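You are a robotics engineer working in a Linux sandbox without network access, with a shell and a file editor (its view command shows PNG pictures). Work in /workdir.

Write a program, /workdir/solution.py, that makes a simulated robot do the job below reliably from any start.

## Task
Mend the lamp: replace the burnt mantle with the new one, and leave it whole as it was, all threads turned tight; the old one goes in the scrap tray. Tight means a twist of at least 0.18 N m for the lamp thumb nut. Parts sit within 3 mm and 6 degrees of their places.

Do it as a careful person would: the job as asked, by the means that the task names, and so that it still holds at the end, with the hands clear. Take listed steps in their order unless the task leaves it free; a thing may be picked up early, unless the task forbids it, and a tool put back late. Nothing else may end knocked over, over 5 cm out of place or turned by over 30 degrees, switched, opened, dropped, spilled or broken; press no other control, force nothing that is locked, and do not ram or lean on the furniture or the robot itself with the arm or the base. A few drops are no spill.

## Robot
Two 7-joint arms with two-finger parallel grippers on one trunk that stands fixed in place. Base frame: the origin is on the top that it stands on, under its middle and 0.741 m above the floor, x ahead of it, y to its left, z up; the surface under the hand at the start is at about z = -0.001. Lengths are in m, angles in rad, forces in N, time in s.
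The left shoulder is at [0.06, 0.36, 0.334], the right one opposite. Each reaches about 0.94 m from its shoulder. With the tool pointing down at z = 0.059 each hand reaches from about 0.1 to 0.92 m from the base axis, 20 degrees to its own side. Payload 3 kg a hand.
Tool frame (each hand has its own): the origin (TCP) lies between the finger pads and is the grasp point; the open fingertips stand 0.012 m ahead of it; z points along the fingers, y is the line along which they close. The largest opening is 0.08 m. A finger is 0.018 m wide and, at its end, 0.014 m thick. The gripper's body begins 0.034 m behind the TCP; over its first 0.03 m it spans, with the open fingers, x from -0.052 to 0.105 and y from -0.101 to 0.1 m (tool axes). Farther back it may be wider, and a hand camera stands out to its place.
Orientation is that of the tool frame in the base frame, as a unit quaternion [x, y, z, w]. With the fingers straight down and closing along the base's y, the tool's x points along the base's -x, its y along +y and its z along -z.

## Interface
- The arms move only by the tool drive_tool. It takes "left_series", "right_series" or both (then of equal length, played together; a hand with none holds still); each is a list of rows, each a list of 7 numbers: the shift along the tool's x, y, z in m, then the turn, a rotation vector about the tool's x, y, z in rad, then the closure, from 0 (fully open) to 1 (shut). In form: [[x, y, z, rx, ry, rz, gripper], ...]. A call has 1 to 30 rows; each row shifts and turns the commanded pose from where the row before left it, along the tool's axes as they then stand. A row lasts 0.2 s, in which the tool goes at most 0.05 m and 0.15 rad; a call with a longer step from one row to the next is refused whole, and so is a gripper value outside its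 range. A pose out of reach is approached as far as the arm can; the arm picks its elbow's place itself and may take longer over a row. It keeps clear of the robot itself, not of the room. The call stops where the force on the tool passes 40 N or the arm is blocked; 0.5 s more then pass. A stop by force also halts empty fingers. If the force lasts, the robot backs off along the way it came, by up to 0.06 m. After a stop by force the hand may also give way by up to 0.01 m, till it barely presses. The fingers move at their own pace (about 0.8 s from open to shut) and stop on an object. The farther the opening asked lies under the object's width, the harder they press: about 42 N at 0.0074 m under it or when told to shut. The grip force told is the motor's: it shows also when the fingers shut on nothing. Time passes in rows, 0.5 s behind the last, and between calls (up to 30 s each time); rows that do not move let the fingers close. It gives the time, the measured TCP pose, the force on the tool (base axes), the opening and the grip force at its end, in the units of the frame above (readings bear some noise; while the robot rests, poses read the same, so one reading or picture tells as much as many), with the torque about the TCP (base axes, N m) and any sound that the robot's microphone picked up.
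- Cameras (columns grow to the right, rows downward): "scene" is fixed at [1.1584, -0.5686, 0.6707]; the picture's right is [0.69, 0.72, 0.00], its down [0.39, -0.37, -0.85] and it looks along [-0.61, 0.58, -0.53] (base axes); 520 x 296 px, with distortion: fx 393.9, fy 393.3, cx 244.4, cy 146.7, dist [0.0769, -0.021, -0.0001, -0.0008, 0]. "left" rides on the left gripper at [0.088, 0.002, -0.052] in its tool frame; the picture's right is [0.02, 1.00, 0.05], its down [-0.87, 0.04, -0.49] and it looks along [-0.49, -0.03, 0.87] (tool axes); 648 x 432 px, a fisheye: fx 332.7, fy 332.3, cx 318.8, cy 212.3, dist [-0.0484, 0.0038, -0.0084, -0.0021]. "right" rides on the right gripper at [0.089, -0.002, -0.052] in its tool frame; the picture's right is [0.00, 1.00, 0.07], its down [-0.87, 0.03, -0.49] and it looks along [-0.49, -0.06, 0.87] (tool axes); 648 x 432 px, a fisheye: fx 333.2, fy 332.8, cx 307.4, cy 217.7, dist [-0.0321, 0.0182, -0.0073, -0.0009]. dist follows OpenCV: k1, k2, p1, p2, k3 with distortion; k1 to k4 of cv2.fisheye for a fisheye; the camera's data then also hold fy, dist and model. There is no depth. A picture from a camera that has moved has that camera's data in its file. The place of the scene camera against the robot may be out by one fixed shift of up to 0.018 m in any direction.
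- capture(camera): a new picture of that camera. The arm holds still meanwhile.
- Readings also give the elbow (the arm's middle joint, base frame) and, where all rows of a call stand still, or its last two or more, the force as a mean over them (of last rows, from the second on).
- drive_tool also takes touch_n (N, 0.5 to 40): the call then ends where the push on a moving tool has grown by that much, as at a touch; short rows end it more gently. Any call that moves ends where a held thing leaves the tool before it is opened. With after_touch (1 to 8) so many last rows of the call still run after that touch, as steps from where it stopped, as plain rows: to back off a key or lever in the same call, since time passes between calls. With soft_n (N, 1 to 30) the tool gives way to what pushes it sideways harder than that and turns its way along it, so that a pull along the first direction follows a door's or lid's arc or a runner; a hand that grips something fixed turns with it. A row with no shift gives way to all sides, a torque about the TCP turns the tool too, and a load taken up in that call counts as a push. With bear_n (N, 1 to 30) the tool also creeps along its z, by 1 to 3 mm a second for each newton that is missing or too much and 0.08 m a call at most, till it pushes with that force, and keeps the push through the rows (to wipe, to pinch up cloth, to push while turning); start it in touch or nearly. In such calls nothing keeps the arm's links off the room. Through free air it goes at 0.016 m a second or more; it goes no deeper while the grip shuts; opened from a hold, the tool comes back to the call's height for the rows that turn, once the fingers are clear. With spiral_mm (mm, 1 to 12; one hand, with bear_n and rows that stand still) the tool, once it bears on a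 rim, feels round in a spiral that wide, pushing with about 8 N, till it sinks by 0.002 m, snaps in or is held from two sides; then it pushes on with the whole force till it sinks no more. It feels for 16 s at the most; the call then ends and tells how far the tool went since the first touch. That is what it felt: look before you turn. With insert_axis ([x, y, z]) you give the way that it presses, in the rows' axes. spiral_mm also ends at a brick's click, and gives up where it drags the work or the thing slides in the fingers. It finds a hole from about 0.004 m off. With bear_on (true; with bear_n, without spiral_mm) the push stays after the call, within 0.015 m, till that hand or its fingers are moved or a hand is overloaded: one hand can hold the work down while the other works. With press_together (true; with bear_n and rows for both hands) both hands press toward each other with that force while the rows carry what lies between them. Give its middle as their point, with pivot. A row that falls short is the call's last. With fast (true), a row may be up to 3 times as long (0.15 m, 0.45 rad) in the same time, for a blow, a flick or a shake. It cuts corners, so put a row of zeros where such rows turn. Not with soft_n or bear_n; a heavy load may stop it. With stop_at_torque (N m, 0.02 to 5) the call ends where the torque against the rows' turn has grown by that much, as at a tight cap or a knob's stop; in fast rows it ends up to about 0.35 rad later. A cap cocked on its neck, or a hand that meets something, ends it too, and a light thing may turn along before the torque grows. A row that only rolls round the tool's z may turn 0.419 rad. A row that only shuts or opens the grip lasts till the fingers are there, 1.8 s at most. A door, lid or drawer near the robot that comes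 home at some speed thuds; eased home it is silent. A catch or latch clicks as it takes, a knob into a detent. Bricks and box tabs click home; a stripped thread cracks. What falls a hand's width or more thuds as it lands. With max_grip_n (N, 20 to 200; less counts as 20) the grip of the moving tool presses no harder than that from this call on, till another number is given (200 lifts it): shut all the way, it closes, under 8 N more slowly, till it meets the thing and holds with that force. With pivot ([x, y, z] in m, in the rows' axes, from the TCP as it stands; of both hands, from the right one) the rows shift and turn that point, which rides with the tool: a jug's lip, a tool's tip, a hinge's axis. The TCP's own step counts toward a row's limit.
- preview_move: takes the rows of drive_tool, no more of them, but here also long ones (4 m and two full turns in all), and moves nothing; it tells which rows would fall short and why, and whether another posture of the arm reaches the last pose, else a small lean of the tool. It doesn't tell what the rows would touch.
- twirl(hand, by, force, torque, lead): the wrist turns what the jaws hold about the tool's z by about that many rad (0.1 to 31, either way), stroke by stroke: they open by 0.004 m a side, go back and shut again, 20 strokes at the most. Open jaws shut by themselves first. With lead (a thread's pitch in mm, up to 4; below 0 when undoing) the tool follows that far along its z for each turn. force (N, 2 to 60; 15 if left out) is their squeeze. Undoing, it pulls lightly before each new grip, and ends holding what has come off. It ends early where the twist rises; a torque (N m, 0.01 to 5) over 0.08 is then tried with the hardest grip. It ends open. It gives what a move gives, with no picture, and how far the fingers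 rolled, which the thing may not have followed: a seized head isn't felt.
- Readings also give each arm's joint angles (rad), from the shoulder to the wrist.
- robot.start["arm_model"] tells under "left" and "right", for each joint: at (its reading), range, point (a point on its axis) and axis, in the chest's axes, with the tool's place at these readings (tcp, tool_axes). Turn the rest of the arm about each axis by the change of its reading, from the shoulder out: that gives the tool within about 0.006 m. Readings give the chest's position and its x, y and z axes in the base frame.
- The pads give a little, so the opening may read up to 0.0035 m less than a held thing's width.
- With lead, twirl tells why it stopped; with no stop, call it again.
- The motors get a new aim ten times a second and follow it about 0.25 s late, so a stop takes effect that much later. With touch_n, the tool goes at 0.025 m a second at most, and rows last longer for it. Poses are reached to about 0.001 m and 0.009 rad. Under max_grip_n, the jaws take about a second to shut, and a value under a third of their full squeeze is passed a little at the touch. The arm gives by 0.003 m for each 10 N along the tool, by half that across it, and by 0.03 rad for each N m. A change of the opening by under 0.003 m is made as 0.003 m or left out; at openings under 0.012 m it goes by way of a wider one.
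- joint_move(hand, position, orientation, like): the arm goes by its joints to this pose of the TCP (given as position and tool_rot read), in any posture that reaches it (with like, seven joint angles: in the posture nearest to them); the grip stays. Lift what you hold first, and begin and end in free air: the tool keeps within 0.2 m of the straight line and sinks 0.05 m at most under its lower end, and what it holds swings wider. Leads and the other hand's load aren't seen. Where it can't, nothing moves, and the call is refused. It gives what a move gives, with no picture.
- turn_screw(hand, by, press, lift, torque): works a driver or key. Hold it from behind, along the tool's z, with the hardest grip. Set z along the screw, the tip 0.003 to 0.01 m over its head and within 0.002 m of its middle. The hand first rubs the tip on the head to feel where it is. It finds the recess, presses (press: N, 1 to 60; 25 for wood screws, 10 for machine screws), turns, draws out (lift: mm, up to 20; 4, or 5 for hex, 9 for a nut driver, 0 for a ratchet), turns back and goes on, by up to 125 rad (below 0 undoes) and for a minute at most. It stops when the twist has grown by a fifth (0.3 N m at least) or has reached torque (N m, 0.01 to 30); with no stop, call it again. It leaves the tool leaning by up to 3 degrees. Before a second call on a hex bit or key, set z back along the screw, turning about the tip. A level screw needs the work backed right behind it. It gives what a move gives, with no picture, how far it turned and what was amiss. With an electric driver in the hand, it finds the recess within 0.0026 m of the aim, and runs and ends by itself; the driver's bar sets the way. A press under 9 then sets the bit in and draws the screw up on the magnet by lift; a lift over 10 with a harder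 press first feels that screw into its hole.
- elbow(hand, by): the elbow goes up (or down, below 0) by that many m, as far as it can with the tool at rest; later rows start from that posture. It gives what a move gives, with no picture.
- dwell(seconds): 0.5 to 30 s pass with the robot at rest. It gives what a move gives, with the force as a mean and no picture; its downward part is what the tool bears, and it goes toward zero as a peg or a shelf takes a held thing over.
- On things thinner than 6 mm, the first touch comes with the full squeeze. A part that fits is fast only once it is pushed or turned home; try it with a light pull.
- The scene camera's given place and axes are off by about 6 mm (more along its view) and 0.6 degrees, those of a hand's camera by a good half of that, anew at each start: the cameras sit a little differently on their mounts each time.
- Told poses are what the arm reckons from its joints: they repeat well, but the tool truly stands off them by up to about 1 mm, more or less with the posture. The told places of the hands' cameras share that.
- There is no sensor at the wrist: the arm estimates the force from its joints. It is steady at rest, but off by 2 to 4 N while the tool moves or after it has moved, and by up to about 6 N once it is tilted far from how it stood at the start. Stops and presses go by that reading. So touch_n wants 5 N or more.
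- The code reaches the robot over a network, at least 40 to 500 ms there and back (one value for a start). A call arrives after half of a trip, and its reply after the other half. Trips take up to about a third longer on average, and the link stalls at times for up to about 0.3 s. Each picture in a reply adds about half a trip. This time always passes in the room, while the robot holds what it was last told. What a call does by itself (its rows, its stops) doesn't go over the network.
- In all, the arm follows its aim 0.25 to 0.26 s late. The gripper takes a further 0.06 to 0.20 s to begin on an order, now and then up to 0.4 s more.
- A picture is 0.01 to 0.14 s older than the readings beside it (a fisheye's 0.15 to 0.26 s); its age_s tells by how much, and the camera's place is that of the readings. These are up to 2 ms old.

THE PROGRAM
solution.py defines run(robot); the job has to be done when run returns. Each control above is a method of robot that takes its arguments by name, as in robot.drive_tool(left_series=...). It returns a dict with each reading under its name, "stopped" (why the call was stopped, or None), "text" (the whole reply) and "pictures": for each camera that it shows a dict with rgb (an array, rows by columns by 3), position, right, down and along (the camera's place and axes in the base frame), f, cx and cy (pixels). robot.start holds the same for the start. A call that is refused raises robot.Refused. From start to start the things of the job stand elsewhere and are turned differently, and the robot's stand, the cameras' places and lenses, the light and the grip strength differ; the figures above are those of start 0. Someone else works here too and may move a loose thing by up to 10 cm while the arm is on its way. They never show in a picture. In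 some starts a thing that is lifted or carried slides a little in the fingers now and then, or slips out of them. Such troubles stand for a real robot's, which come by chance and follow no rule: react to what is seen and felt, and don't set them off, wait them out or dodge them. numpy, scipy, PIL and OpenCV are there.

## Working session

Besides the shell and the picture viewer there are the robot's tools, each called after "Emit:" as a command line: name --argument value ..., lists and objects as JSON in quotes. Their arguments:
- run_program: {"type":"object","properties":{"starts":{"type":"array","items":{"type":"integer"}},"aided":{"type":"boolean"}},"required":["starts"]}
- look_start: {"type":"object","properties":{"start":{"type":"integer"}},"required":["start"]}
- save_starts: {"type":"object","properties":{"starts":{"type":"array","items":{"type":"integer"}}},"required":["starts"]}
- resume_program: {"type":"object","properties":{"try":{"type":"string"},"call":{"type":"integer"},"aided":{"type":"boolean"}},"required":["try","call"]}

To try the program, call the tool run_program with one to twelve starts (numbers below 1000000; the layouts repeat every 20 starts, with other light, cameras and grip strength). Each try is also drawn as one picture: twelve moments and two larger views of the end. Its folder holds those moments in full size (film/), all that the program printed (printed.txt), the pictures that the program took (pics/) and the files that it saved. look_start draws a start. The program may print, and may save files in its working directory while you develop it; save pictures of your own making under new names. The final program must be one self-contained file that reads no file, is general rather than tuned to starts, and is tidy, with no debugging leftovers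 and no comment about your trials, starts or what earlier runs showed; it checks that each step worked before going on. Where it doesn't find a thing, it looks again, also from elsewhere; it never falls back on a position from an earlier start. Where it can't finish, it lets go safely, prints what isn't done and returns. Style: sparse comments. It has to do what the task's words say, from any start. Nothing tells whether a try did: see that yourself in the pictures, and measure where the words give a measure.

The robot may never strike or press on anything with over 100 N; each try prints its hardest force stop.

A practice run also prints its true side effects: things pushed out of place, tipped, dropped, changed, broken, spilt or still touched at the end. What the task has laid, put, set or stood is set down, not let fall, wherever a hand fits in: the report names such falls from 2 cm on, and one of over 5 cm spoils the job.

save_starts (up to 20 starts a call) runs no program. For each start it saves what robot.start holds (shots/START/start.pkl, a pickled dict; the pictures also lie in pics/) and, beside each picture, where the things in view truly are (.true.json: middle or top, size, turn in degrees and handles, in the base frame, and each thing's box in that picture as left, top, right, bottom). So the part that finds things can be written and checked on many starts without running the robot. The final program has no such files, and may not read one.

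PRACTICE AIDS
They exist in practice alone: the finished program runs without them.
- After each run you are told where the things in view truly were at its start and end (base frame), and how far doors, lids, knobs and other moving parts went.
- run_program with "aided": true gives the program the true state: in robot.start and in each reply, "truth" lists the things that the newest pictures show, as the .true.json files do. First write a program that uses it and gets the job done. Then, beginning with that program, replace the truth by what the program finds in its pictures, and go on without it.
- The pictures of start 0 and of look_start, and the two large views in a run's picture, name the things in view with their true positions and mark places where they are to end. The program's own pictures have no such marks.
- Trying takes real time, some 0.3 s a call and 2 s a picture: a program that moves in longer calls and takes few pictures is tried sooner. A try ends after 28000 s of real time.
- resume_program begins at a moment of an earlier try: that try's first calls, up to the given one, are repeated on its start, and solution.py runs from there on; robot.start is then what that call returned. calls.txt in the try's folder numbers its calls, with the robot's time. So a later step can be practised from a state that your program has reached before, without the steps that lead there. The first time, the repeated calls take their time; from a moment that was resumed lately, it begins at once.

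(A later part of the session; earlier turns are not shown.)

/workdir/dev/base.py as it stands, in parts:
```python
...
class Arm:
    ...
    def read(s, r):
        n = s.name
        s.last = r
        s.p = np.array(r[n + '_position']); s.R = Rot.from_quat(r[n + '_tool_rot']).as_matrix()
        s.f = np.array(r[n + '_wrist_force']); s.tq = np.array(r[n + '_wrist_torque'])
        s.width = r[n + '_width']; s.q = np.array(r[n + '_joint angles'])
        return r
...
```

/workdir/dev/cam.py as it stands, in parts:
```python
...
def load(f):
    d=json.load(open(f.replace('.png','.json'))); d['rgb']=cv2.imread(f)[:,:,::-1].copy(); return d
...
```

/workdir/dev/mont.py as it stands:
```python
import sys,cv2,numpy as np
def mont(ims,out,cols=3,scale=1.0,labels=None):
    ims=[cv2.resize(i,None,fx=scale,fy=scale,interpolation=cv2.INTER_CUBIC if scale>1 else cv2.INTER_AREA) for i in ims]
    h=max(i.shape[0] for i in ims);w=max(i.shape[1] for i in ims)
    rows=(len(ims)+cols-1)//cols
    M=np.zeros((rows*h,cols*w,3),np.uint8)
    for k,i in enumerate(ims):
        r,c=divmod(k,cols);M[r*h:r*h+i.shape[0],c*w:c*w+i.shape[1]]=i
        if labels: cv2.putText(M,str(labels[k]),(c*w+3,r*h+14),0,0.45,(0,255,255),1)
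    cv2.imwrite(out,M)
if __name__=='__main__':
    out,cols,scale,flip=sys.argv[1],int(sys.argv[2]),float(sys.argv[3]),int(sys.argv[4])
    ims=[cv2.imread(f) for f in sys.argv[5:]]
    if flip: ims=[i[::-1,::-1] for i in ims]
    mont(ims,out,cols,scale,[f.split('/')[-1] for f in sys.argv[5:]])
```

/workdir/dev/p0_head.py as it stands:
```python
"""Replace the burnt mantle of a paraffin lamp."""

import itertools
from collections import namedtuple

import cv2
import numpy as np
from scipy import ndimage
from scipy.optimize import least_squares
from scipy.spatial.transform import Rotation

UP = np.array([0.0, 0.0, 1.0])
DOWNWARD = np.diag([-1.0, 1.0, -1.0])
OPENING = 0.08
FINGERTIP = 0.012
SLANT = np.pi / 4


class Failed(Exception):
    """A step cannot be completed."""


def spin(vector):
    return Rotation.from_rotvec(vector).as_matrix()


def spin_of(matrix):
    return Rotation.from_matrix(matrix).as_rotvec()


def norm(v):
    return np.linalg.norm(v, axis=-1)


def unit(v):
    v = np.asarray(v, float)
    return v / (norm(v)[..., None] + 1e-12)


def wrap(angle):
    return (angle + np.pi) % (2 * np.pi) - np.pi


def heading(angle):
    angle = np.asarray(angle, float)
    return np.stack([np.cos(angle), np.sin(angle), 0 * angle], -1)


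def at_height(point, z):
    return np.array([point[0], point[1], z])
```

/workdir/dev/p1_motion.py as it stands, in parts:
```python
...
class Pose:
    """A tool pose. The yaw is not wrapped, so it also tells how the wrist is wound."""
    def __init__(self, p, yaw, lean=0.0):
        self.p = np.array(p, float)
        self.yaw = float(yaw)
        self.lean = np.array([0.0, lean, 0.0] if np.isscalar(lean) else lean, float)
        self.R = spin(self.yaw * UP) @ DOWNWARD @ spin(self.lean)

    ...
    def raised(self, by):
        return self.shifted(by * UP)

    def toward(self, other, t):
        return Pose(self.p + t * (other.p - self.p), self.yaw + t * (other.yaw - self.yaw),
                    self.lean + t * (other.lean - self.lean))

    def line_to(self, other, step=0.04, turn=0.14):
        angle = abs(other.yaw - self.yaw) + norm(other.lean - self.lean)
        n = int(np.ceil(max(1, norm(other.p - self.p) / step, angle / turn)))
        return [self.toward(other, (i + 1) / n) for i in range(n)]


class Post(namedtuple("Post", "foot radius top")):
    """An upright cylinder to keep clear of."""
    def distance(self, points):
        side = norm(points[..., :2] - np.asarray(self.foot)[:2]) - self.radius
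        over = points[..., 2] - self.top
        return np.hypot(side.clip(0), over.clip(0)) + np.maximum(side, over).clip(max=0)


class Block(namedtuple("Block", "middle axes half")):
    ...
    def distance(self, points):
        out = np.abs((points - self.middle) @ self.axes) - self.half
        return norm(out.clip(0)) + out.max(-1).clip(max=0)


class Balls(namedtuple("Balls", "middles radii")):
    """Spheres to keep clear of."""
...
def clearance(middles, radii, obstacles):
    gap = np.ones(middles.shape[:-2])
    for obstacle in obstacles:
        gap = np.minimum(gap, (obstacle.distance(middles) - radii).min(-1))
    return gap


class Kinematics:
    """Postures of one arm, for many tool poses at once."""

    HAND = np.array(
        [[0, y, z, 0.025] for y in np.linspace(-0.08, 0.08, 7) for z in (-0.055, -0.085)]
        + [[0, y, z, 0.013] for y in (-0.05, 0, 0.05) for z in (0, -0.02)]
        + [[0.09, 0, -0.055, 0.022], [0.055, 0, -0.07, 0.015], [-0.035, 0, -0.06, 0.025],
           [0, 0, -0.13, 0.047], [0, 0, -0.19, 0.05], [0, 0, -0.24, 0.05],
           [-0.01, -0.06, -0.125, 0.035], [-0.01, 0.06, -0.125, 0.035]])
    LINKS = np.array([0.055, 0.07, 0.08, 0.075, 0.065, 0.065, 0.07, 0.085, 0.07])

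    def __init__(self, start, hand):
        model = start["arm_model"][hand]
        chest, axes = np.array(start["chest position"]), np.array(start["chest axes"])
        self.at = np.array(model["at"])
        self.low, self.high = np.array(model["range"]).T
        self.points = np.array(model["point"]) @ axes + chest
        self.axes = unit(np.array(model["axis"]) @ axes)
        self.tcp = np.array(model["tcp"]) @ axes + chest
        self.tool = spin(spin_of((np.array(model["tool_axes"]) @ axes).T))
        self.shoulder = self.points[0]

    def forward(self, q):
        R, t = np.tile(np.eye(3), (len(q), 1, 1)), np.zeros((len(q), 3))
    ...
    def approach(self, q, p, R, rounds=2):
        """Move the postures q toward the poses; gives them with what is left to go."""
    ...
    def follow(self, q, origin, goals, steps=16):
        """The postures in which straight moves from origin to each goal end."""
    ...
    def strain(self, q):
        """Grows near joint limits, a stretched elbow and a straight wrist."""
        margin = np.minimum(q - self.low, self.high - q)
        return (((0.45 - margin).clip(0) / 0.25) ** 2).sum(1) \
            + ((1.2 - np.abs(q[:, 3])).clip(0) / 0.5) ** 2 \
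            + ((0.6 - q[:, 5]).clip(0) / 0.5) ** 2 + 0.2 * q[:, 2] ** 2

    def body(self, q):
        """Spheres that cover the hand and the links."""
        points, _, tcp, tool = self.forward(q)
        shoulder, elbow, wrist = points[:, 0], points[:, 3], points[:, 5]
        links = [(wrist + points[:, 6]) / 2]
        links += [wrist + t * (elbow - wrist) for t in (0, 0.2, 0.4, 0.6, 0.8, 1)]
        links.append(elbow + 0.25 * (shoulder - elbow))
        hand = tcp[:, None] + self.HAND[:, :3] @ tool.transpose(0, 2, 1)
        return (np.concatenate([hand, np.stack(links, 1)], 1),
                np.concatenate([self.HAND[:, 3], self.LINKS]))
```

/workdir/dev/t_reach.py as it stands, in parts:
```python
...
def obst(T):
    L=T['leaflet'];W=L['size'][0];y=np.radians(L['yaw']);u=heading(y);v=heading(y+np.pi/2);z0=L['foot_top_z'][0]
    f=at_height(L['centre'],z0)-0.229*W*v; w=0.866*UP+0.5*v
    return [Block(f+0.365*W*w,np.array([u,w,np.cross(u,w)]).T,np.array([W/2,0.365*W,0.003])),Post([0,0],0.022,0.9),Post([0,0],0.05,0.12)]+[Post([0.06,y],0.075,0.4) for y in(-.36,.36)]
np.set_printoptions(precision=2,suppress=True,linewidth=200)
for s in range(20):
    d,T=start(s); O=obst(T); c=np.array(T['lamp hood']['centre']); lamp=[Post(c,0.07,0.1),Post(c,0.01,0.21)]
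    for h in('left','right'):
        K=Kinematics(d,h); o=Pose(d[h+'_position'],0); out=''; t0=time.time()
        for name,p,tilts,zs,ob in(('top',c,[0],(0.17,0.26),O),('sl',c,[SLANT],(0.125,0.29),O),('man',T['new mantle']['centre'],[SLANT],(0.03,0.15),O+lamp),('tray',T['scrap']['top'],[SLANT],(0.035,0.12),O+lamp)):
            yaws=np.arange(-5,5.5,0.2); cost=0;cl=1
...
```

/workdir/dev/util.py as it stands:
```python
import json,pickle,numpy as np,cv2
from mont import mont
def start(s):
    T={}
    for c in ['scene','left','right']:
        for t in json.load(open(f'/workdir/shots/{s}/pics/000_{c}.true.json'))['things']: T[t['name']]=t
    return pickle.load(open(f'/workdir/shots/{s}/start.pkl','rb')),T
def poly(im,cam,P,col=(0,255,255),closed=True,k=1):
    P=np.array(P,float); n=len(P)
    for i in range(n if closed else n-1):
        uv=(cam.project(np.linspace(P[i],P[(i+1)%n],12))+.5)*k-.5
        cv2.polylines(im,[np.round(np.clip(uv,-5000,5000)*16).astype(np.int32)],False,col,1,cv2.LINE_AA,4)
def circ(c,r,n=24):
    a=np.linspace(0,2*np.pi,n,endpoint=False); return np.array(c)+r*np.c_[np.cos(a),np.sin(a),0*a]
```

```bash
cd /workdir/dev; sed -i 's/0.075, 0.065, 0.065, 0.07, 0.085/0.075, 0.065, 0.07, 0.085/' p1_motion.py; python3 t_reach.py
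```

```text
 0 l  | top   0.0 y 0.2 n29 c  8 | sl   0.0 y 0.4 n29 c  8 | man   0.6 y-2.2 n 2 c  3 | tray   0.2 y 2.0 n 6 c  4
 0 r  | top   0.0 y-0.8 n28 c  8 | sl   0.0 y-0.2 n27 c  8 | man   0.0 y-0.6 n12 c  6 | tray   1.6 y 3.4 n 4 c  4
 1 l  | top   0.0 y-0.2 n30 c  8 | sl   0.0 y 0.0 n29 c  8 | man   0.8 y 0.6 n 5 c  3 | tray   0.0 y-1.0 n19 c  5
 1 r  | top   0.0 y 3.4 n27 c  9 | sl   0.0 y-0.4 n30 c  8 | man   0.8 y-0.4 n 5 c  3 | tray   0.0 y 0.4 n15 c  5
 2 l  | top   0.0 y-3.6 n28 c  9 | sl   0.0 y 0.6 n29 c  8 | man   0.1 y 1.4 n 3 c  4 | tray   0.0 y-3.4 n12 c  5
 2 r  | top   0.0 y-0.6 n29 c  8 | sl   0.0 y 3.2 n27 c  8 | man   0.0 y 2.4 n 6 c  6 | tray   0.0 y 1.8 n14 c  5
 3 l  | top   0.0 y-4.0 n30 c  9 | sl   0.0 y 0.2 n29 c  8 | man   0.0 y 0.4 n22 c  8 | tray   0.0 y 0.4 n11 c  5
 3 r  | top   0.0 y 4.0 n27 c 10 | sl   0.0 y-0.4 n29 c  8 | man   0.0 y-0.8 n 6 c  6 | tray   0.0 y 0.4 n 9 c  5
 4 l  | top   0.0 y 0.8 n30 c  8 | sl   0.0 y-0.2 n30 c  8 | man   0.0 y-3.2 n13 c  7 | tray   0.0 y-2.0 n19 c  5
 4 r  | top   0.0 y-0.8 n28 c  8 | sl   0.0 y-0.2 n30 c  8 | man   0.0 y 2.4 n12 c  5 | tray   5.5 y-1.4 n 2 c -1
 5 l  | top   0.0 y 0.8 n30 c  8 | sl   0.0 y-2.0 n22 c  8 | man   0.0 y-2.6 n 5 c  6 | tray   0.0 y-2.2 n 7 c  5
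 5 r  | top   0.0 y 3.6 n28 c  8 | sl   0.0 y-0.4 n30 c  8 | man   0.0 y-1.4 n10 c  6 | tray   1.3 y 2.6 n 2 c  3
 6 l  | top   0.0 y-1.4 n30 c 10 | sl   0.0 y 0.4 n29 c  8 | man   0.0 y 1.0 n18 c  8 | tray   0.0 y-0.8 n12 c  5
 6 r  | top   0.0 y 4.0 n27 c  9 | sl   0.0 y-0.2 n30 c  8 | man   0.0 y 2.6 n21 c  6 | tray   0.5 y 0.0 n 7 c  3
 7 l  | top   0.0 y 0.8 n30 c  8 | sl   0.0 y 0.2 n28 c  8 | man   0.0 y 0.4 n19 c  8 | tray   0.0 y-3.4 n14 c  8
 7 r  | top   0.0 y 3.6 n27 c  9 | sl   0.0 y-0.4 n29 c  7 | man   0.0 y 2.4 n 5 c  6 | tray   0.0 y 1.8 n12 c  5
 8 l  | top   0.0 y 0.6 n32 c  8 | sl   0.0 y 0.0 n34 c  8 | man   1.8 y 0.6 n 3 c  2 | tray   0.0 y-1.6 n18 c  5
 8 r  | top   0.0 y 2.6 n27 c 10 | sl   0.0 y-0.6 n29 c  8 | man   1.8 y 0.6 n 6 c  2 | tray   0.0 y 1.0 n18 c  5
 9 l  | top   0.0 y 0.8 n31 c  8 | sl   0.0 y-3.0 n22 c  8 | man   0.0 y 0.8 n11 c  8 | tray   0.0 y-0.4 n29 c  6
 9 r  | top   0.0 y-0.2 n28 c  8 | sl   0.0 y 2.8 n26 c  8 | man   0.5 y 2.6 n 3 c  3 | tray   0.0 y 0.2 n28 c  7
10 l  | top  56.7 y 2.4 n 1 c  1 | sl   0.1 y-0.4 n13 c  8 | man   1.4 y-1.0 n 7 c  2 | tray   0.0 y-0.2 n29 c  7
10 r  | top   0.0 y-5.0 n30 c  7 | sl   0.0 y 0.0 n16 c  7 | man   1.4 y-1.0 n 5 c  2 | tray   0.0 y 0.0 n30 c  6
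11 l  | top   0.0 y 0.6 n30 c  8 | sl   0.0 y 0.2 n27 c  8 | man   1.0 y 1.2 n 3 c  3 | tray   0.0 y-2.0 n 6 c  5
11 r  | top   0.0 y 3.0 n27 c  9 | sl   0.0 y-0.6 n29 c  8 | man   1.0 y 1.2 n 5 c  3 | tray   5.9 y 3.2 n 1 c -0
12 l  | top   0.0 y 0.8 n30 c  8 | sl   0.0 y 0.2 n31 c  8 | man   0.0 y 1.2 n 5 c  6 | tray   0.0 y-0.4 n18 c  5
12 r  | top   0.0 y 0.4 n27 c  9 | sl   0.0 y-0.4 n30 c  8 | man   0.0 y-1.2 n 6 c  6 | tray   0.0 y 0.6 n16 c  5
13 l  | top   0.0 y-0.4 n29 c  8 | sl   0.0 y 0.2 n30 c  8 | man   0.0 y-2.2 n11 c  5 | tray   0.0 y-2.6 n15 c  5
13 r  | top   0.0 y-0.8 n29 c  8 | sl   0.0 y-0.2 n30 c  8 | man   0.0 y 3.2 n11 c  7 | tray   1.5 y-1.6 n 1 c  3
14 l  | top   0.0 y 0.8 n30 c  8 | sl   0.0 y-1.8 n23 c  8 | man   0.0 y-3.2 n14 c  7 | tray   0.7 y-3.0 n 3 c  3
14 r  | top   0.0 y-1.0 n27 c  8 | sl   0.0 y 2.8 n30 c  8 | man   0.0 y 2.6 n11 c  5 | tray   9.3 y 3.6 n 2 c -2
15 l  | top   0.0 y-3.6 n29 c  8 | sl   0.0 y-2.8 n30 c  8 | man   0.0 y-3.0 n12 c  8 | tray   1.9 y 1.8 n 2 c  2
15 r  | top   0.0 y-0.8 n28 c  8 | sl   0.0 y 2.2 n20 c  6 | man   0.0 y-0.8 n17 c  6 | tray   3.8 y-1.8 n 2 c  1
16 l  | top   0.0 y 0.8 n30 c  8 | sl   0.0 y-2.2 n19 c  8 | man   0.0 y-2.4 n11 c  5 | tray   2.8 y-1.8 n 1 c  1
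16 r  | top   0.0 y 3.6 n27 c  9 | sl   0.0 y-0.6 n30 c  8 | man   0.5 y 2.4 n 9 c  3 | tray   7.2 y-2.0 n 1 c -0
17 l  | top   0.0 y 0.8 n31 c  8 | sl   0.0 y-2.4 n15 c  8 | man   0.0 y-3.2 n12 c  8 | tray  14.5 y-2.6 n 2 c -4
17 r  | top   0.0 y 3.6 n27 c  8 | sl   0.0 y 2.6 n25 c  8 | man   0.0 y 2.4 n16 c  7 | tray  35.7 y 3.4 n 1 c -4
18 l  | top   0.0 y 0.6 n30 c  8 | sl   0.0 y 0.0 n34 c  8 | man   0.0 y-3.6 n25 c  6 | tray   0.0 y-2.4 n16 c  5
18 r  | top   0.0 y 3.6 n27 c  9 | sl   0.0 y-0.4 n29 c  8 | man   0.1 y 0.8 n12 c  5 | tray   0.5 y-1.4 n 2 c  3
19 l  | top  37.3 y 1.8 n 2 c  1 | sl   0.1 y-1.0 n12 c  8 | man  14.4 y-1.4 n 1 c -3 | tray   0.0 y-3.4 n29 c  7
19 r  | top   0.1 y 4.4 n31 c  4 | sl   0.0 y 0.2 n15 c  8 | man   8.4 y 4.2 n 1 c -2 | tray   0.0 y-0.2 n28 c  8
0.38272523880004883
```

```bash
cd /workdir/dev; python3 - <<'E'
s=open('p1_motion.py').read()
a=s.index('    HAND = np.array('); b=s.index('    def __init__(self, start, hand):')
s=s[:a]+'''    # Spheres over the hand (x, y, z, radius in the tool frame) and over the forearm
    # (back from the wrist, to the side, radius).
    HAND = np.array(
        [[0, y, z, 0.013] for y in (-0.05, 0, 0.05) for z in (0, -0.02)]
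        + [[0, y, z, 0.024] for y in np.linspace(-0.08, 0.08, 7) for z in (-0.055, -0.085)]
        + [[0.09, 0, -0.055, 0.02], [0.055, 0, -0.07, 0.012], [-0.035, 0, -0.06, 0.024],
           [0, 0, -0.13, 0.047], [0, 0, -0.19, 0.052], [0, 0, -0.24, 0.052],
           [0, -0.06, -0.125, 0.033], [0, 0.06, -0.125, 0.033]])
    FOREARM = np.array([[0, 0, 0.055], [0, 0.07, 0.06], [0.07, 0.09, 0.038], [0.12, 0.085, 0.038],
                        [0.18, 0.05, 0.05], [0.22, 0, 0.06], [0.29, 0, 0.06]])

'''+s[b:]
a=s.index('    def body(self, q):')
s=s[:a]+'''    def body(self, q):
        """Spheres that cover the hand and the links."""
        points, axes, tcp, tool = self.forward(q)
        hand = tcp[:, None] + self.HAND[:, :3] @ tool.transpose(0, 2, 1)
        forearm = points[:, 5:6] + self.mirror * (self.FOREARM[:, 1:2] * axes[:, 5:6]
                                                  - self.FOREARM[:, :1] * axes[:, 4:5])
        return (np.concatenate([hand, forearm, points[:, 3:4]], 1),
                np.concatenate([self.HAND[:, 3], self.FOREARM[:, 2], [0.1]]))

'''
s=s.replace('''        self.shoulder = self.points[0]
''','''        self.shoulder = self.points[0]
        self.mirror = np.sign(self.axes[0, 2])
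''')
open('p1_motion.py','w').write(s)
E
python3 - <<'E'
exec(open('p0_head.py').read()+open('p1_motion.py').read())
from util import *; from cam import *
ims=[]
def draw(cam,k,arms):
    im=cv2.resize(cam.rgb[:,:,::-1],None,fx=k,fy=k,interpolation=cv2.INTER_CUBIC)
    for K,q in arms:
        C,r=K.body(np.array([q]))
        for c,rr in zip(C[0],r):
            v=unit(c-cam.p); a=unit(np.cross(v,UP)); b=np.cross(v,a); t=np.linspace(0,6.283,12,endpoint=False)
            if v@cam.R[:,2]>0.6: poly(im,cam,c+rr*(np.outer(np.cos(t),a)+np.outer(np.sin(t),b)),(0,255,0),k=k)
    return im
for s in (39,20,7,21):
    d,T=start(s); ims.append(draw(Cam(d['pictures']['scene']),1.6,[(Kinematics(d,h),d[h+'_joint angles']) for h in('left','right')]))
mont(ims,'../v/a.png',2)
E
```

```text
(no output)
```

View /workdir/v/a.png

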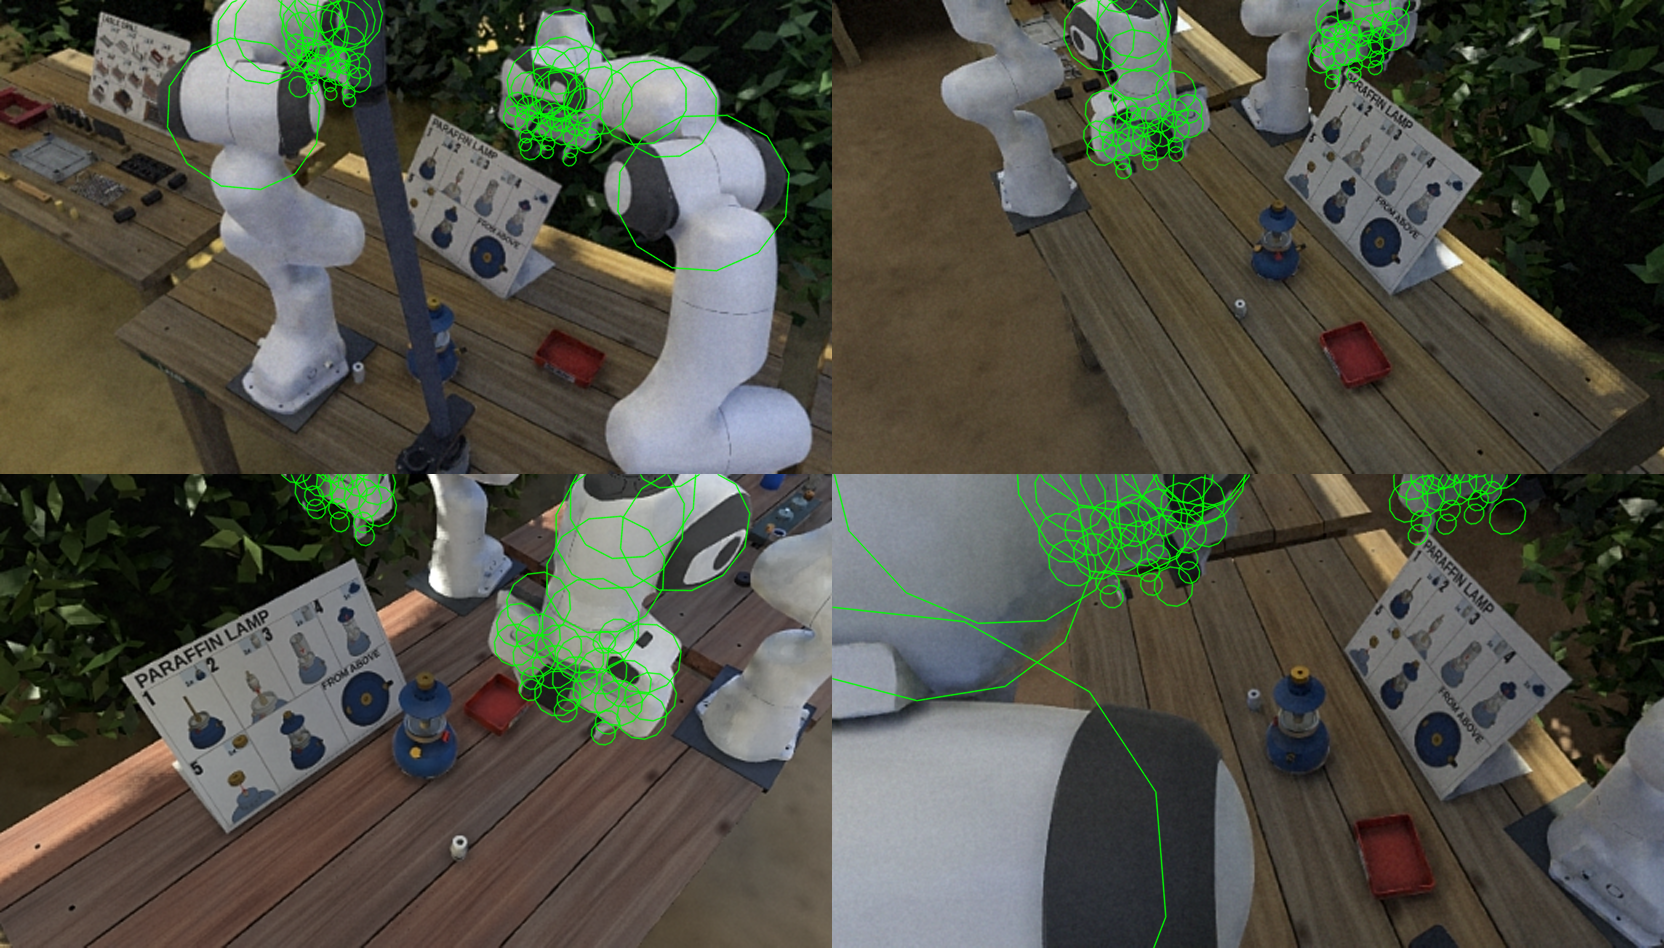

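```bash
cd /workdir/dev; python3 - <<'E'
exec(open('p0_head.py').read()+open('p1_motion.py').read())
from util import *; from cam import *
ims=[]
def draw(cam,k,arms):
    im=cv2.resize(cam.rgb[:,:,::-1],None,fx=k,fy=k,interpolation=cv2.INTER_CUBIC)
    for K,q in arms:
        C,r=K.body(np.array([q]))
        for c,rr in list(zip(C[0],r))[28:]:
            v=unit(c-cam.p); a=unit(np.cross(v,UP)); b=np.cross(v,a); t=np.linspace(0,6.283,12,endpoint=False)
            if v@cam.R[:,2]>0.5: poly(im,cam,c+rr*(np.outer(np.cos(t),a)+np.outer(np.sin(t),b)),(0,255,0),k=k)
    return im
d,T=start(0);K=Kinematics(d,'right');q=[-0.841,1.377,1.3,2.429,-2.857,0.819,-1.569]
ims.append(draw(Cam(load('../runs/005_start0/pics/077_left.png')),1,[(K,q)])[::-1,::-1])
ims.append(draw(Cam(load('../runs/005_start0/pics/074_scene.png')),1.4,[(K,q)]))
mont(ims,'../v/a.png',2)
E
```

```text
(no output)
```

View /workdir/v/a.png

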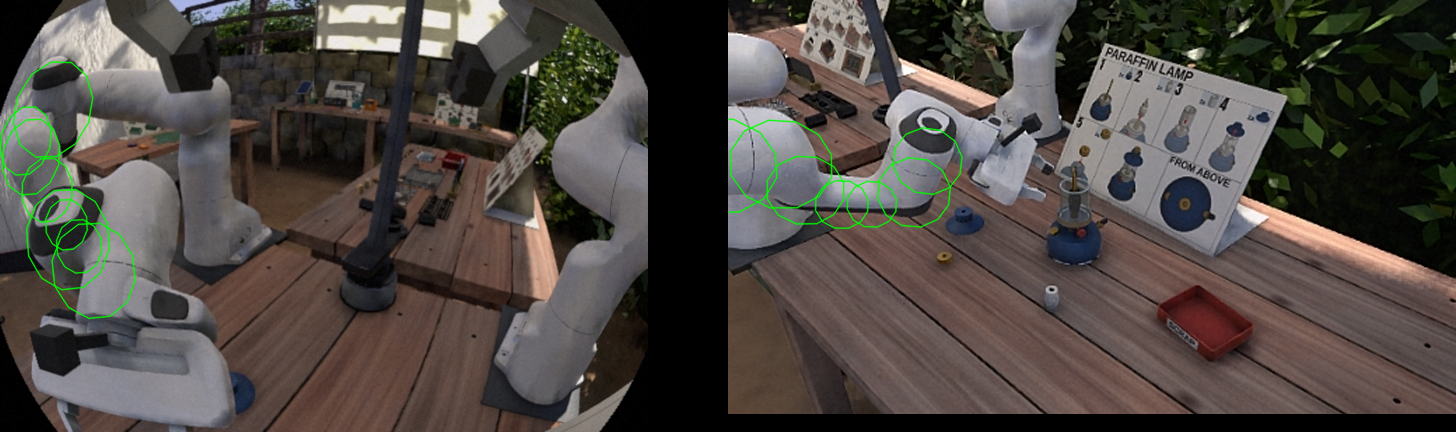

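```bash
cd /workdir/dev; sed -i 's/FOREARM = np.array(\[\[0, 0, 0.055\]/FOREARM = np.array([[0, 0, 0.06]/' p1_motion.py; cat > t_reach2.py <<'E'
exec(open('t_reach.py').read().split('for s in range(20)')[0])
for s in (0,4,5,11,13,14,15,16,17,18):
    d,T=start(s); O=obst(T); c=np.array(T['lamp hood']['centre']); top=T['paraffin lamp']['foot_top_z'][1]; lamp=[Post(c,0.065,0.06),Post(c,0.045,0.095),Post(c,0.005,top)]
    t=np.array(T['scrap']['top'])
    for h in('left','right'):
        K=Kinematics(d,h); o=Pose(d[h+'_position'],0); u=unit(at_height(t-K.shoulder,0))
        G=[Pose(t-u*b+0.035*UP,y,l) for b in (0,0.025) for y in np.arange(-4.4,4.5,0.2) for l in(-0.35,-0.2,0,0.2,0.4,0.6,0.785)]
        q,miss=K.follow(K.at,o,G); g=clearance(*K.body(q),O+lamp)
        cost=K.strain(q)+miss/0.001+((0.05-g).clip(0)/0.02)**2
        for i in cost.argsort()[:2]:
            print(s,h,'%.1f'%cost[i],'D %.3f'%norm((G[i].p-K.shoulder)[:2]),'y %.1f l %.2f'%(G[i].yaw,G[i].lean[1]),'gap %.3f miss %.4f'%(g[i],miss[i]),q[i])
d,T=start(19); O=obst(T); c=np.array(T['lamp hood']['centre']); top=T['paraffin lamp']['foot_top_z'][1]; lamp=[Post(c,0.06,0.06),Post(c,0.045,0.095),Post(c,0.005,top)]
for h in('left','right'):
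    K=Kinematics(d,h); o=Pose(d[h+'_position'],0)
    for l in (0,0.4,0.785):
        G=[Pose(at_height(T['new mantle']['centre'],0.025),y,l) for y in np.arange(-5.4,5.5,0.1)]
        q,miss=K.follow(K.at,o,G); g=clearance(*K.body(q),O+lamp)
        cost=K.strain(q)+miss/0.001+((0.05-g).clip(0)/0.02)**2
        for i in cost.argsort()[:3]:
            C,r=K.body(q[i:i+1])
            print(19,h,'%.1f'%cost[i],'y %.1f l %.2f'%(G[i].yaw,G[i].lean[1]),'gap %.3f miss %.4f'%(g[i],miss[i]),q[i],[(round((ob.distance(C)-r).min(),3),(ob.distance(C)-r).argmin()) for ob in (O[1],O[4],*lamp)].__repr__().replace('np.float64','').replace('np.int64',''))
E
python3 t_reach2.py
```

```text
0 left 0.0 D 0.810 y -0.8 l -0.35 gap 0.053 miss 0.0000 [ 0.23  1.13  0.2   1.18 -0.02  0.54 -0.5 ]
0 left 0.1 D 0.810 y 2.0 l 0.79 gap 0.051 miss 0.0000 [0.22 1.12 0.17 1.23 1.05 0.5  1.38]
0 right 0.3 D 0.853 y -2.0 l 0.79 gap 0.090 miss 0.0000 [0.38 1.28 0.15 0.96 0.91 0.47 1.64]
0 right 0.7 D 0.853 y -1.8 l 0.79 gap 0.101 miss 0.0000 [0.35 1.35 0.15 0.81 0.83 0.69 1.57]
4 left 0.0 D 0.662 y 0.6 l 0.00 gap 0.085 miss 0.0000 [ 0.31  0.78  0.    1.73 -0.    0.63  0.91]
4 left 0.0 D 0.687 y 0.6 l 0.00 gap 0.096 miss 0.0000 [ 0.31  0.84 -0.    1.61  0.    0.69  0.91]
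4 right 0.0 D 0.804 y 1.4 l -0.35 gap 0.049 miss 0.0000 [ 0.42  1.17  0.32  1.14 -0.05  0.63 -0.85]
4 right 0.1 D 0.804 y 0.0 l -0.35 gap 0.046 miss 0.0000 [ 0.7   1.13 -0.03  1.15 -0.34  0.62  0.95]
5 left 0.0 D 0.723 y 0.8 l 0.00 gap 0.079 miss 0.0000 [ 0.38  0.94 -0.    1.41  0.    0.79  1.17]
5 left 0.0 D 0.748 y 1.4 l 0.20 gap 0.087 miss 0.0000 [0.34 1.01 0.   1.29 0.26 0.83 1.56]
5 right 0.0 D 0.802 y 0.0 l -0.35 gap 0.049 miss 0.0000 [ 0.58  1.1   0.01  1.19 -0.37  0.58  0.87]
5 right 0.0 D 0.802 y 2.8 l 0.60 gap 0.060 miss 0.0000 [ 0.57  1.12  0.09  1.16 -0.95  0.71 -1.51]
11 left 0.0 D 0.709 y 0.4 l 0.20 gap 0.063 miss 0.0000 [ 0.25  0.98 -0.    1.29  0.14  1.03  0.57]
11 left 0.0 D 0.709 y 0.0 l 0.00 gap 0.052 miss 0.0000 [ 0.28  0.89  0.    1.5  -0.    0.75  0.28]
11 right 0.3 D 0.849 y 3.2 l 0.60 gap 0.050 miss 0.0000 [ 0.56  1.27  0.18  0.94 -0.92  0.57 -1.93]
11 right 0.3 D 0.849 y -1.8 l 0.79 gap 0.044 miss 0.0000 [0.47 1.27 0.22 0.97 0.83 0.49 1.62]
13 left 0.0 D 0.713 y 0.8 l 0.00 gap 0.085 miss 0.0000 [ 0.33  0.91 -0.    1.47  0.    0.76  1.13]
13 left 0.0 D 0.738 y 0.8 l 0.00 gap 0.098 miss 0.0000 [ 0.33  0.99 -0.    1.32  0.    0.84  1.13]
13 right 0.1 D 0.822 y -1.8 l 0.79 gap 0.052 miss 0.0000 [0.44 1.16 0.19 1.16 0.99 0.48 1.45]
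13 right 0.1 D 0.822 y -1.6 l 0.79 gap 0.072 miss 0.0000 [0.42 1.21 0.17 1.05 0.89 0.69 1.4 ]
14 left 0.0 D 0.772 y -0.2 l -0.20 gap 0.051 miss 0.0000 [ 0.34  1.02  0.05  1.32 -0.14  0.61  0.27]
14 left 0.0 D 0.772 y -0.4 l -0.20 gap 0.056 miss 0.0000 [ 0.31  1.02  0.09  1.32 -0.12  0.6   0.04]
14 right 0.5 D 0.829 y -1.6 l 0.79 gap 0.043 miss 0.0000 [0.33 1.28 0.18 0.91 0.81 0.8  1.41]
14 right 0.5 D 0.829 y -1.6 l 0.60 gap 0.047 miss 0.0000 [0.39 1.29 0.12 0.86 0.6  0.82 1.62]
15 left 0.2 D 0.758 y 1.0 l 0.20 gap 0.042 miss 0.0000 [0.27 1.11 0.06 1.08 0.17 1.01 1.21]
15 left 0.3 D 0.758 y -2.0 l -0.20 gap 0.039 miss 0.0000 [ 0.2   1.09  0.17  1.13  0.06  0.95 -1.75]
15 right 3.1 D 0.864 y -2.0 l 0.79 gap 0.019 miss 0.0000 [0.48 1.32 0.11 0.88 0.9  0.45 1.74]
15 right 3.3 D 0.864 y -1.8 l 0.79 gap 0.021 miss 0.0000 [0.44 1.4  0.12 0.72 0.83 0.67 1.65]
16 left 0.3 D 0.747 y -1.2 l 0.20 gap 0.041 miss 0.0000 [ 0.29  1.13  0.04  1.03 -0.22  1.12 -0.78]
16 left 0.4 D 0.722 y -3.6 l -0.20 gap 0.038 miss 0.0000 [ 0.18  1.08  0.18  1.12 -0.22  1.15 -3.21]
16 right 3.2 D 0.855 y -1.6 l 0.79 gap 0.024 miss 0.0000 [0.46 1.43 0.19 0.67 0.73 0.79 1.58]
16 right 3.3 D 0.855 y -1.8 l 0.79 gap 0.016 miss 0.0000 [0.47 1.31 0.2  0.9  0.82 0.54 1.64]
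17 left 12.2 D 0.822 y -2.6 l 0.40 gap -0.019 miss 0.0000 [ 0.34  1.24  0.1   0.92 -0.58  0.81 -1.87]
17 left 12.2 D 0.822 y 0.4 l -0.35 gap -0.019 miss 0.0000 [ 0.43  1.22 -0.07  0.96 -0.27  0.73  0.99]
17 right 11.9 D 0.878 y 3.6 l 0.60 gap -0.014 miss 0.0000 [ 0.31  1.46  0.41  0.71 -0.68  0.44 -2.82]
17 right 13.9 D 0.878 y -2.0 l 0.79 gap -0.016 miss 0.0000 [0.41 1.49 0.12 0.58 0.75 0.59 1.85]
18 left 0.0 D 0.738 y 0.6 l 0.00 gap 0.078 miss 0.0000 [ 0.44  1.   -0.    1.31  0.    0.83  1.04]
18 left 0.0 D 0.713 y 0.6 l 0.00 gap 0.070 miss 0.0000 [ 0.44  0.92  0.    1.47 -0.    0.76  1.04]
18 right 0.0 D 0.784 y -0.2 l -0.35 gap 0.060 miss 0.0000 [ 0.57  1.06 -0.    1.27 -0.44  0.6   1.11]
18 right 0.0 D 0.759 y -0.6 l -0.35 gap 0.068 miss 0.0000 [ 0.6   1.02 -0.01  1.3  -0.48  0.74  1.54]
19 left 147.1 y 4.5 l 0.00 gap 0.034 miss 0.1412 [ 1.35 -1.54  2.2   3.04  2.11  1.63 -0.32] [((0.122), (25)), ((0.034), (20)), ((0.099), (18)), ((0.114), (18)), ((0.154), (18))]
19 left 153.7 y 4.6 l 0.00 gap 0.026 miss 0.1472 [ 1.4  -1.5   2.26  3.04  2.19  1.59 -0.32] [((0.136), (25)), ((0.026), (20)), ((0.105), (18)), ((0.12), (19)), ((0.16), (19))]
19 left 159.3 y 4.7 l 0.00 gap 0.023 miss 0.1527 [ 1.41 -1.46  2.3   3.04  2.23  1.56 -0.26] [((0.142), (25)), ((0.023), (28)), ((0.109), (19)), ((0.124), (19)), ((0.164), (19))]
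19 left 56.7 y 4.8 l 0.40 gap -0.009 miss 0.0440 [ 0.57 -1.2   1.99  3.04  1.67  1.45 -0.82] [((0.056), (25)), ((-0.009), (20)), ((0.005), (18)), ((0.011), (19)), ((0.051), (19))]
19 left 57.7 y 4.9 l 0.40 gap -0.006 miss 0.0457 [ 0.55 -1.22  2.    3.04  1.7   1.49 -0.76] [((0.059), (25)), ((-0.006), (20)), ((0.01), (18)), ((0.015), (19)), ((0.051), (27))]
19 left 59.2 y 5.0 l 0.40 gap -0.002 miss 0.0483 [ 0.53 -1.24  2.    3.04  1.73  1.54 -0.69] [((0.063), (25)), ((-0.002), (20)), ((0.016), (18)), ((0.02), (19)), ((0.052), (27))]
19 left 10.0 y -2.2 l 0.79 gap -0.005 miss 0.0000 [ 0.82  0.36  0.76  2.97 -0.86  0.88  0.33] [((0.034), (25)), ((0.007), (20)), ((-0.005), (18)), ((0.01), (18)), ((0.05), (18))]
19 left 10.1 y -2.3 l 0.79 gap 0.002 miss 0.0001 [-0.05 -0.44  2.29  3.04  0.38  0.65 -0.55] [((0.048), (25)), ((0.004), (0)), ((0.002), (18)), ((0.017), (18)), ((0.057), (18))]
19 left 10.7 y -2.4 l 0.79 gap -0.001 miss 0.0001 [ 0.2  -0.58  2.24  3.03  0.65  0.7  -0.76] [((0.064), (25)), ((-0.001), (0)), ((0.01), (18)), ((0.024), (18)), ((0.064), (18))]
19 right 8.1 y 2.2 l 0.00 gap -0.007 miss 0.0000 [ 1.27  0.69  0.27  1.98 -0.35  0.52 -0.41] [((0.008), (32)), ((-0.007), (24)), ((0.003), (20)), ((0.006), (20)), ((0.046), (20))]
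19 right 8.1 y -5.2 l 0.00 gap -0.007 miss 0.0000 [ 1.26  0.69  0.29  1.98 -0.37  0.52  0.72] [((0.01), (32)), ((-0.007), (22)), ((0.004), (6)), ((0.011), (6)), ((0.048), (28))]
19 right 8.3 y 1.1 l 0.00 gap -0.007 miss 0.0000 [ 1.33  0.68  0.22  1.99 -0.28  0.51  0.65] [((0.004), (32)), ((-0.007), (22)), ((0.005), (6)), ((0.012), (6)), ((0.052), (28))]
19 right 7.3 y 3.9 l 0.40 gap -0.003 miss 0.0000 [ 1.36  0.66  0.18  2.03 -1.23  0.39 -1.28] [((-0.003), (31)), ((-0.002), (20)), ((0.004), (18)), ((0.014), (18)), ((0.047), (28))]
19 right 7.5 y -0.6 l 0.40 gap -0.003 miss 0.0000 [1.22 0.68 0.34 2.08 0.59 0.26 1.5 ] [((0.035), (32)), ((-0.003), (18)), ((0.017), (22)), ((0.032), (23)), ((0.029), (24))]
19 right 8.3 y -0.7 l 0.40 gap -0.005 miss 0.0000 [1.22 0.68 0.35 2.1  0.61 0.2  1.57] [((0.031), (32)), ((-0.005), (20)), ((0.017), (22)), ((0.031), (23)), ((0.028), (24))]
19 right 7.7 y 4.1 l 0.79 gap -0.006 miss 0.0000 [ 1.45  0.65  0.14  2.06 -2.06  0.55 -0.62] [((-0.006), (34)), ((0.007), (20)), ((-0.006), (18)), ((0.009), (18)), ((0.049), (18))]
19 right 9.1 y -0.4 l 0.79 gap -0.010 miss 0.0000 [1.08 0.74 0.37 1.99 1.1  0.6  0.76] [((0.071), (35)), ((-0.009), (4)), ((0.011), (22)), ((-0.01), (23)), ((-0.006), (24))]
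19 right 9.2 y 4.2 l 0.79 gap -0.011 miss 0.0000 [ 1.42  0.65  0.15  2.06 -2.19  0.51 -0.59] [((0.003), (34)), ((0.005), (20)), ((-0.011), (18)), ((0.004), (18)), ((0.037), (29))]
```

```bash
cd /workdir/dev; df -h /workdir | tail -1; python3 - <<'E'
from util import *
from scipy.optimize import least_squares
D=[start(s)[1] for s in range(20)]
names=['paraffin lamp','lamp globe','lamp hood','burnt mantle','lamp thumb nut','new mantle']
Z=np.array([[z for n in names for z in T[n]['foot_top_z']]+[T[n]['centre'][2] for n in names] for T in D])
S=np.array([[z for n in names for z in T[n]['size']] for T in D])
s=(S/S.mean(0)*S.mean(0)**2).sum(1)/(S.mean(0)**2).sum(); s*= S[:,6].mean()/0.08
print(np.round(s,3)); print(np.round((S/s[:,None]).mean(0)*1000,1).reshape(-1,3))
z0=(Z[:,0]+Z[:,10])/2
H=(Z-z0[:,None])/s[:,None]*1000
print(np.round(H.mean(0)[:12],1).reshape(-1,2))
tight=[T['lamp thumb nut']['yaw']==T['paraffin lamp']['yaw'] for T in D]
print(H[tight][:,8:10].mean(0))
print([(int((T['lamp thumb nut']['yaw']-T['paraffin lamp']['yaw'])%360),round(float((h[8]+h[9]+h[16])/3-(h[4]+h[5]+h[14])/3),1)) for T,h in zip(D,H)])
E
cat > p2_arm.py <<'E'

class Arm:
    """One arm, driven through absolute poses."""

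    def __init__(self, robot, hand):
        self.robot, self.hand = robot, hand
        self.kin = Kinematics(robot.start, hand)
        self.closure = 0.0
        self.read(robot.start)

    def read(self, reply, expected=None):
        def get(name):
            return np.array(reply[f"{self.hand}_{name}"])

        self.joints, self.force, self.torque = get("joint angles"), get("wrist_force"), get("wrist_torque")
        self.width = float(get("width"))
        reach = get("position") - self.kin.shoulder
        wound = np.arctan2(reach[1], reach[0]) - self.kin.mirror * self.joints[6]
        self.pose = Pose.of(get("position"), Rotation.from_quat(get("tool_rot")).as_matrix(), wound)
        # The aim is the commanded pose that rows start from; readings pull it back slowly.
        self.aim = self.pose
        if expected is not None and not reply["stopped"] and self.is_at(expected):
            self.aim = Pose.of(expected.p, expected.R, self.pose.yaw).toward(self.pose, 0.3)
        return reply["stopped"]

    def is_at(self, pose, within=0.003):
        return norm(self.pose.p - pose.p) < within and norm(spin_of(self.pose.R.T @ pose.R)) < 10 * within

    def call(self, control, **arguments):
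        return self.read(getattr(self.robot, control)(hand=self.hand, **arguments))

    def drive(self, poses, **options):
        """Go through the poses, one row each; gives the reason of a stop, if any."""
        rows = [[*(a.R.T @ (b.p - a.p)).tolist(), *spin_of(a.R.T @ b.R).tolist(), self.closure]
                for a, b in zip([self.aim, *poses], poses)]
        for i in range(0, len(rows), 30):
            reply = self.robot.drive_tool(**{f"{self.hand}_series": rows[i:i + 30]}, **options)
            stopped = self.read(reply, poses[i:i + 30][-1])
            if stopped:
                return stopped
        return None

    def move(self, *goals, step=0.04, turn=0.14, **options):
        legs = [a.line_to(b, step, turn) for a, b in zip([self.aim, *goals], goals)]
        return self.drive(list(itertools.chain(*legs)), **options)

    def settle(self, goal, within=0.0003):
        for _ in range(3):
            if norm((goal.p - self.pose.p)[:2]) < within and self.is_at(goal, 0.001):
                return None
            self.aim = self.aim.toward(self.pose, 0.4)
            stopped = self.move(goal, step=0.02)
            if stopped:
                return stopped
        return None

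    def roll(self, angle, pace, advance=0.0, **options):
        """Turn about the tool's own axis, clockwise seen from above."""
        n = int(np.ceil(abs(angle) / pace))
        start = self.aim
        return self.drive([Pose.of(start.p + t * advance * start.R[:, 2], start.R @ spin(t * angle * UP),
                                   start.yaw - t * angle) for t in np.arange(1, n + 1) / n], **options)

    def open(self, width=OPENING):
        self.closure = float(np.clip(1 - width / OPENING, 0, 1))
        self.drive([self.aim])

    def shut(self, squeeze=20):
        self.closure = 1.0
        self.drive([self.aim], max_grip_n=squeeze)

    def body(self):
        middles, radii = self.kin.body(self.joints[None])
        return Balls(middles[0], radii)

    def options(self, poses, lift=0.0):
        return Options(self, poses, lift)

    def route(self, goal, obstacles, load=None):
        """Waypoints up, across and down to the goal, by the cheapest clear way."""
        start = self.aim
        lowest = max(start.p[2], goal.p[2])
        middle = (start.p + goal.p) / 2
        inward = unit(at_height(self.kin.shoulder - middle, 0))
        aside = np.cross(UP, inward)
        ways = []
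        for z in [lowest, *np.arange(0.44, lowest + 0.02, -0.06)]:
            for via in (0 * UP, 0.1 * inward, -0.1 * inward, 0.1 * aside, -0.1 * aside):
                for timing in ((0, 0.5, 1), (1, 1, 1), (0, 0, 0), (0, 1, 1), (0, 0, 1)):
                    places = (start.p, start.p, middle + via, goal.p, goal.p)
                    turns = [start.toward(goal, t) for t in (0, *timing, 1)]
                    ways.append([start, *(Pose(at_height(p, z), t.yaw, t.lean)
                                          for p, t in zip(places, turns)), goal])
        gap, miss, strain = self.try_ways(ways, obstacles, load)
        length = np.array([sum(max(norm(b.p - a.p), 0.28 * abs(b.yaw - a.yaw)) for a, b in zip(w, w[1:]))
                           for w in ways])
        best = np.argmin(crowding(gap) + miss / 0.002 + 0.5 * strain + 2 * length)
        way = ways[best]
        return [b for a, b in zip(way, way[1:])
                if b is goal or norm(b.p - a.p) + norm(b.R - a.R).sum() + abs(b.yaw - a.yaw) > 1e-6], gap[best]

    def try_ways(self, ways, obstacles, load):
        """The least clearance, worst shortfall and worst strain along each way."""
        nodes = np.array([[[*w.p, w.yaw, *w.lean] for w in way] for way in ways])
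        q = np.tile(self.joints, (len(ways), 1))
        gap, miss, strain = np.ones(len(ways)), np.zeros(len(ways)), np.zeros(len(ways))
        for a, b in zip(nodes.transpose(1, 0, 2), nodes.transpose(1, 0, 2)[1:]):
            n = int(np.ceil(max(norm((b - a)[:, :3]).max() / 0.05, norm((b - a)[:, 3:]).max() / 0.3)))
            for t in np.arange(1, n + 1) / max(n, 1):
                node = a + t * (b - a)
                R = spin(node[:, 3:4] * UP) @ DOWNWARD @ spin(node[:, 4:])
                q, short = self.kin.approach(q, node[:, :3], R, 3)
                miss, strain = np.maximum(miss, short), np.maximum(strain, self.kin.strain(q))
                gap = np.minimum(gap, clearance(*self.kin.body(q), obstacles))
                if load is not None:
                    carried = node[:, None, :3] + load.middles @ R.transpose(0, 2, 1)
                    gap = np.minimum(gap, clearance(carried, load.radii, obstacles))
        return gap, miss, strain


def crowding(gap):
    return ((0.05 - gap).clip(0) / 0.02) ** 2 + ((0.015 - gap).clip(0) / 0.004) ** 2 \
        + 3 * (0.1 - gap).clip(0)


class Options:
    """Poses to choose from, each reached from straight above."""

    def __init__(self, arm, poses, lift):
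        self.poses = poses
        kin = arm.kin
        q, miss = kin.follow(arm.joints, arm.aim, [p.raised(lift) for p in poses])
        p, R = np.array([p.p for p in poses]), np.array([p.R for p in poses])
        self.effort = np.zeros(len(poses))
        bodies = []
        for height in np.linspace(lift, 0, 1 + int(np.ceil(lift / 0.05))):
            q, miss = kin.approach(q, p + height * UP, R, 4)
            self.effort = np.maximum(self.effort, kin.strain(q) + miss / 0.0005)
            middles, self.radii = kin.body(q)
            bodies.append(middles)
        self.middles = np.stack(bodies, 1)
        self.effort += 0.05 * np.abs([pose.yaw - arm.aim.yaw for pose in poses])

    def gaps(self, obstacles):
        return clearance(self.middles, self.radii, obstacles).min(1)

    def costs(self, obstacles):
        return self.effort + crowding(self.gaps(obstacles))

    def best(self, obstacles, extra=0.0):
        costs = self.costs(obstacles) + extra
        i = np.argmin(costs)
        sweep = Balls(self.middles[i].reshape(-1, 3), np.tile(self.radii, self.middles.shape[1]))
        return Choice(self.poses[i], costs[i], sweep)


Choice = namedtuple("Choice", "pose cost sweep")

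E
```

```text
/dev/vda        252G  1.6G   80G   2% /
[1.001 1.09  1.074 1.142 1.006 1.145 1.074 1.122 1.092 1.124 1.019 1.15
 1.122 1.148 1.02  1.001 1.148 1.119 1.142 1.008]
[[124.7 107.9 183.6]
 [ 55.9  55.9  68.8]
 [ 80.   80.   31.6]
 [ 25.1  25.1  41. ]
 [ 26.   26.   14. ]
 [ 25.1  25.1  41. ]]
[[  0.  183.6]
 [ 78.1 146.9]
 [141.2 172.9]
 [ 93.  133.8]
 [173.4 187.4]
 [  0.   40.7]]
[172.68819913 186.68224532]
[(0, 23.0), (222, 23.6), (0, 23.0), (184, 24.5), (0, 22.9), (198, 23.6), (195, 23.9), (0, 23.2), (198, 23.5), (163, 24.9), (142, 23.2), (0, 22.6), (317, 23.5), (0, 22.6), (273, 24.5), (0, 23.0), (96, 23.2), (82, 22.9), (0, 22.8), (349, 23.8)]
```

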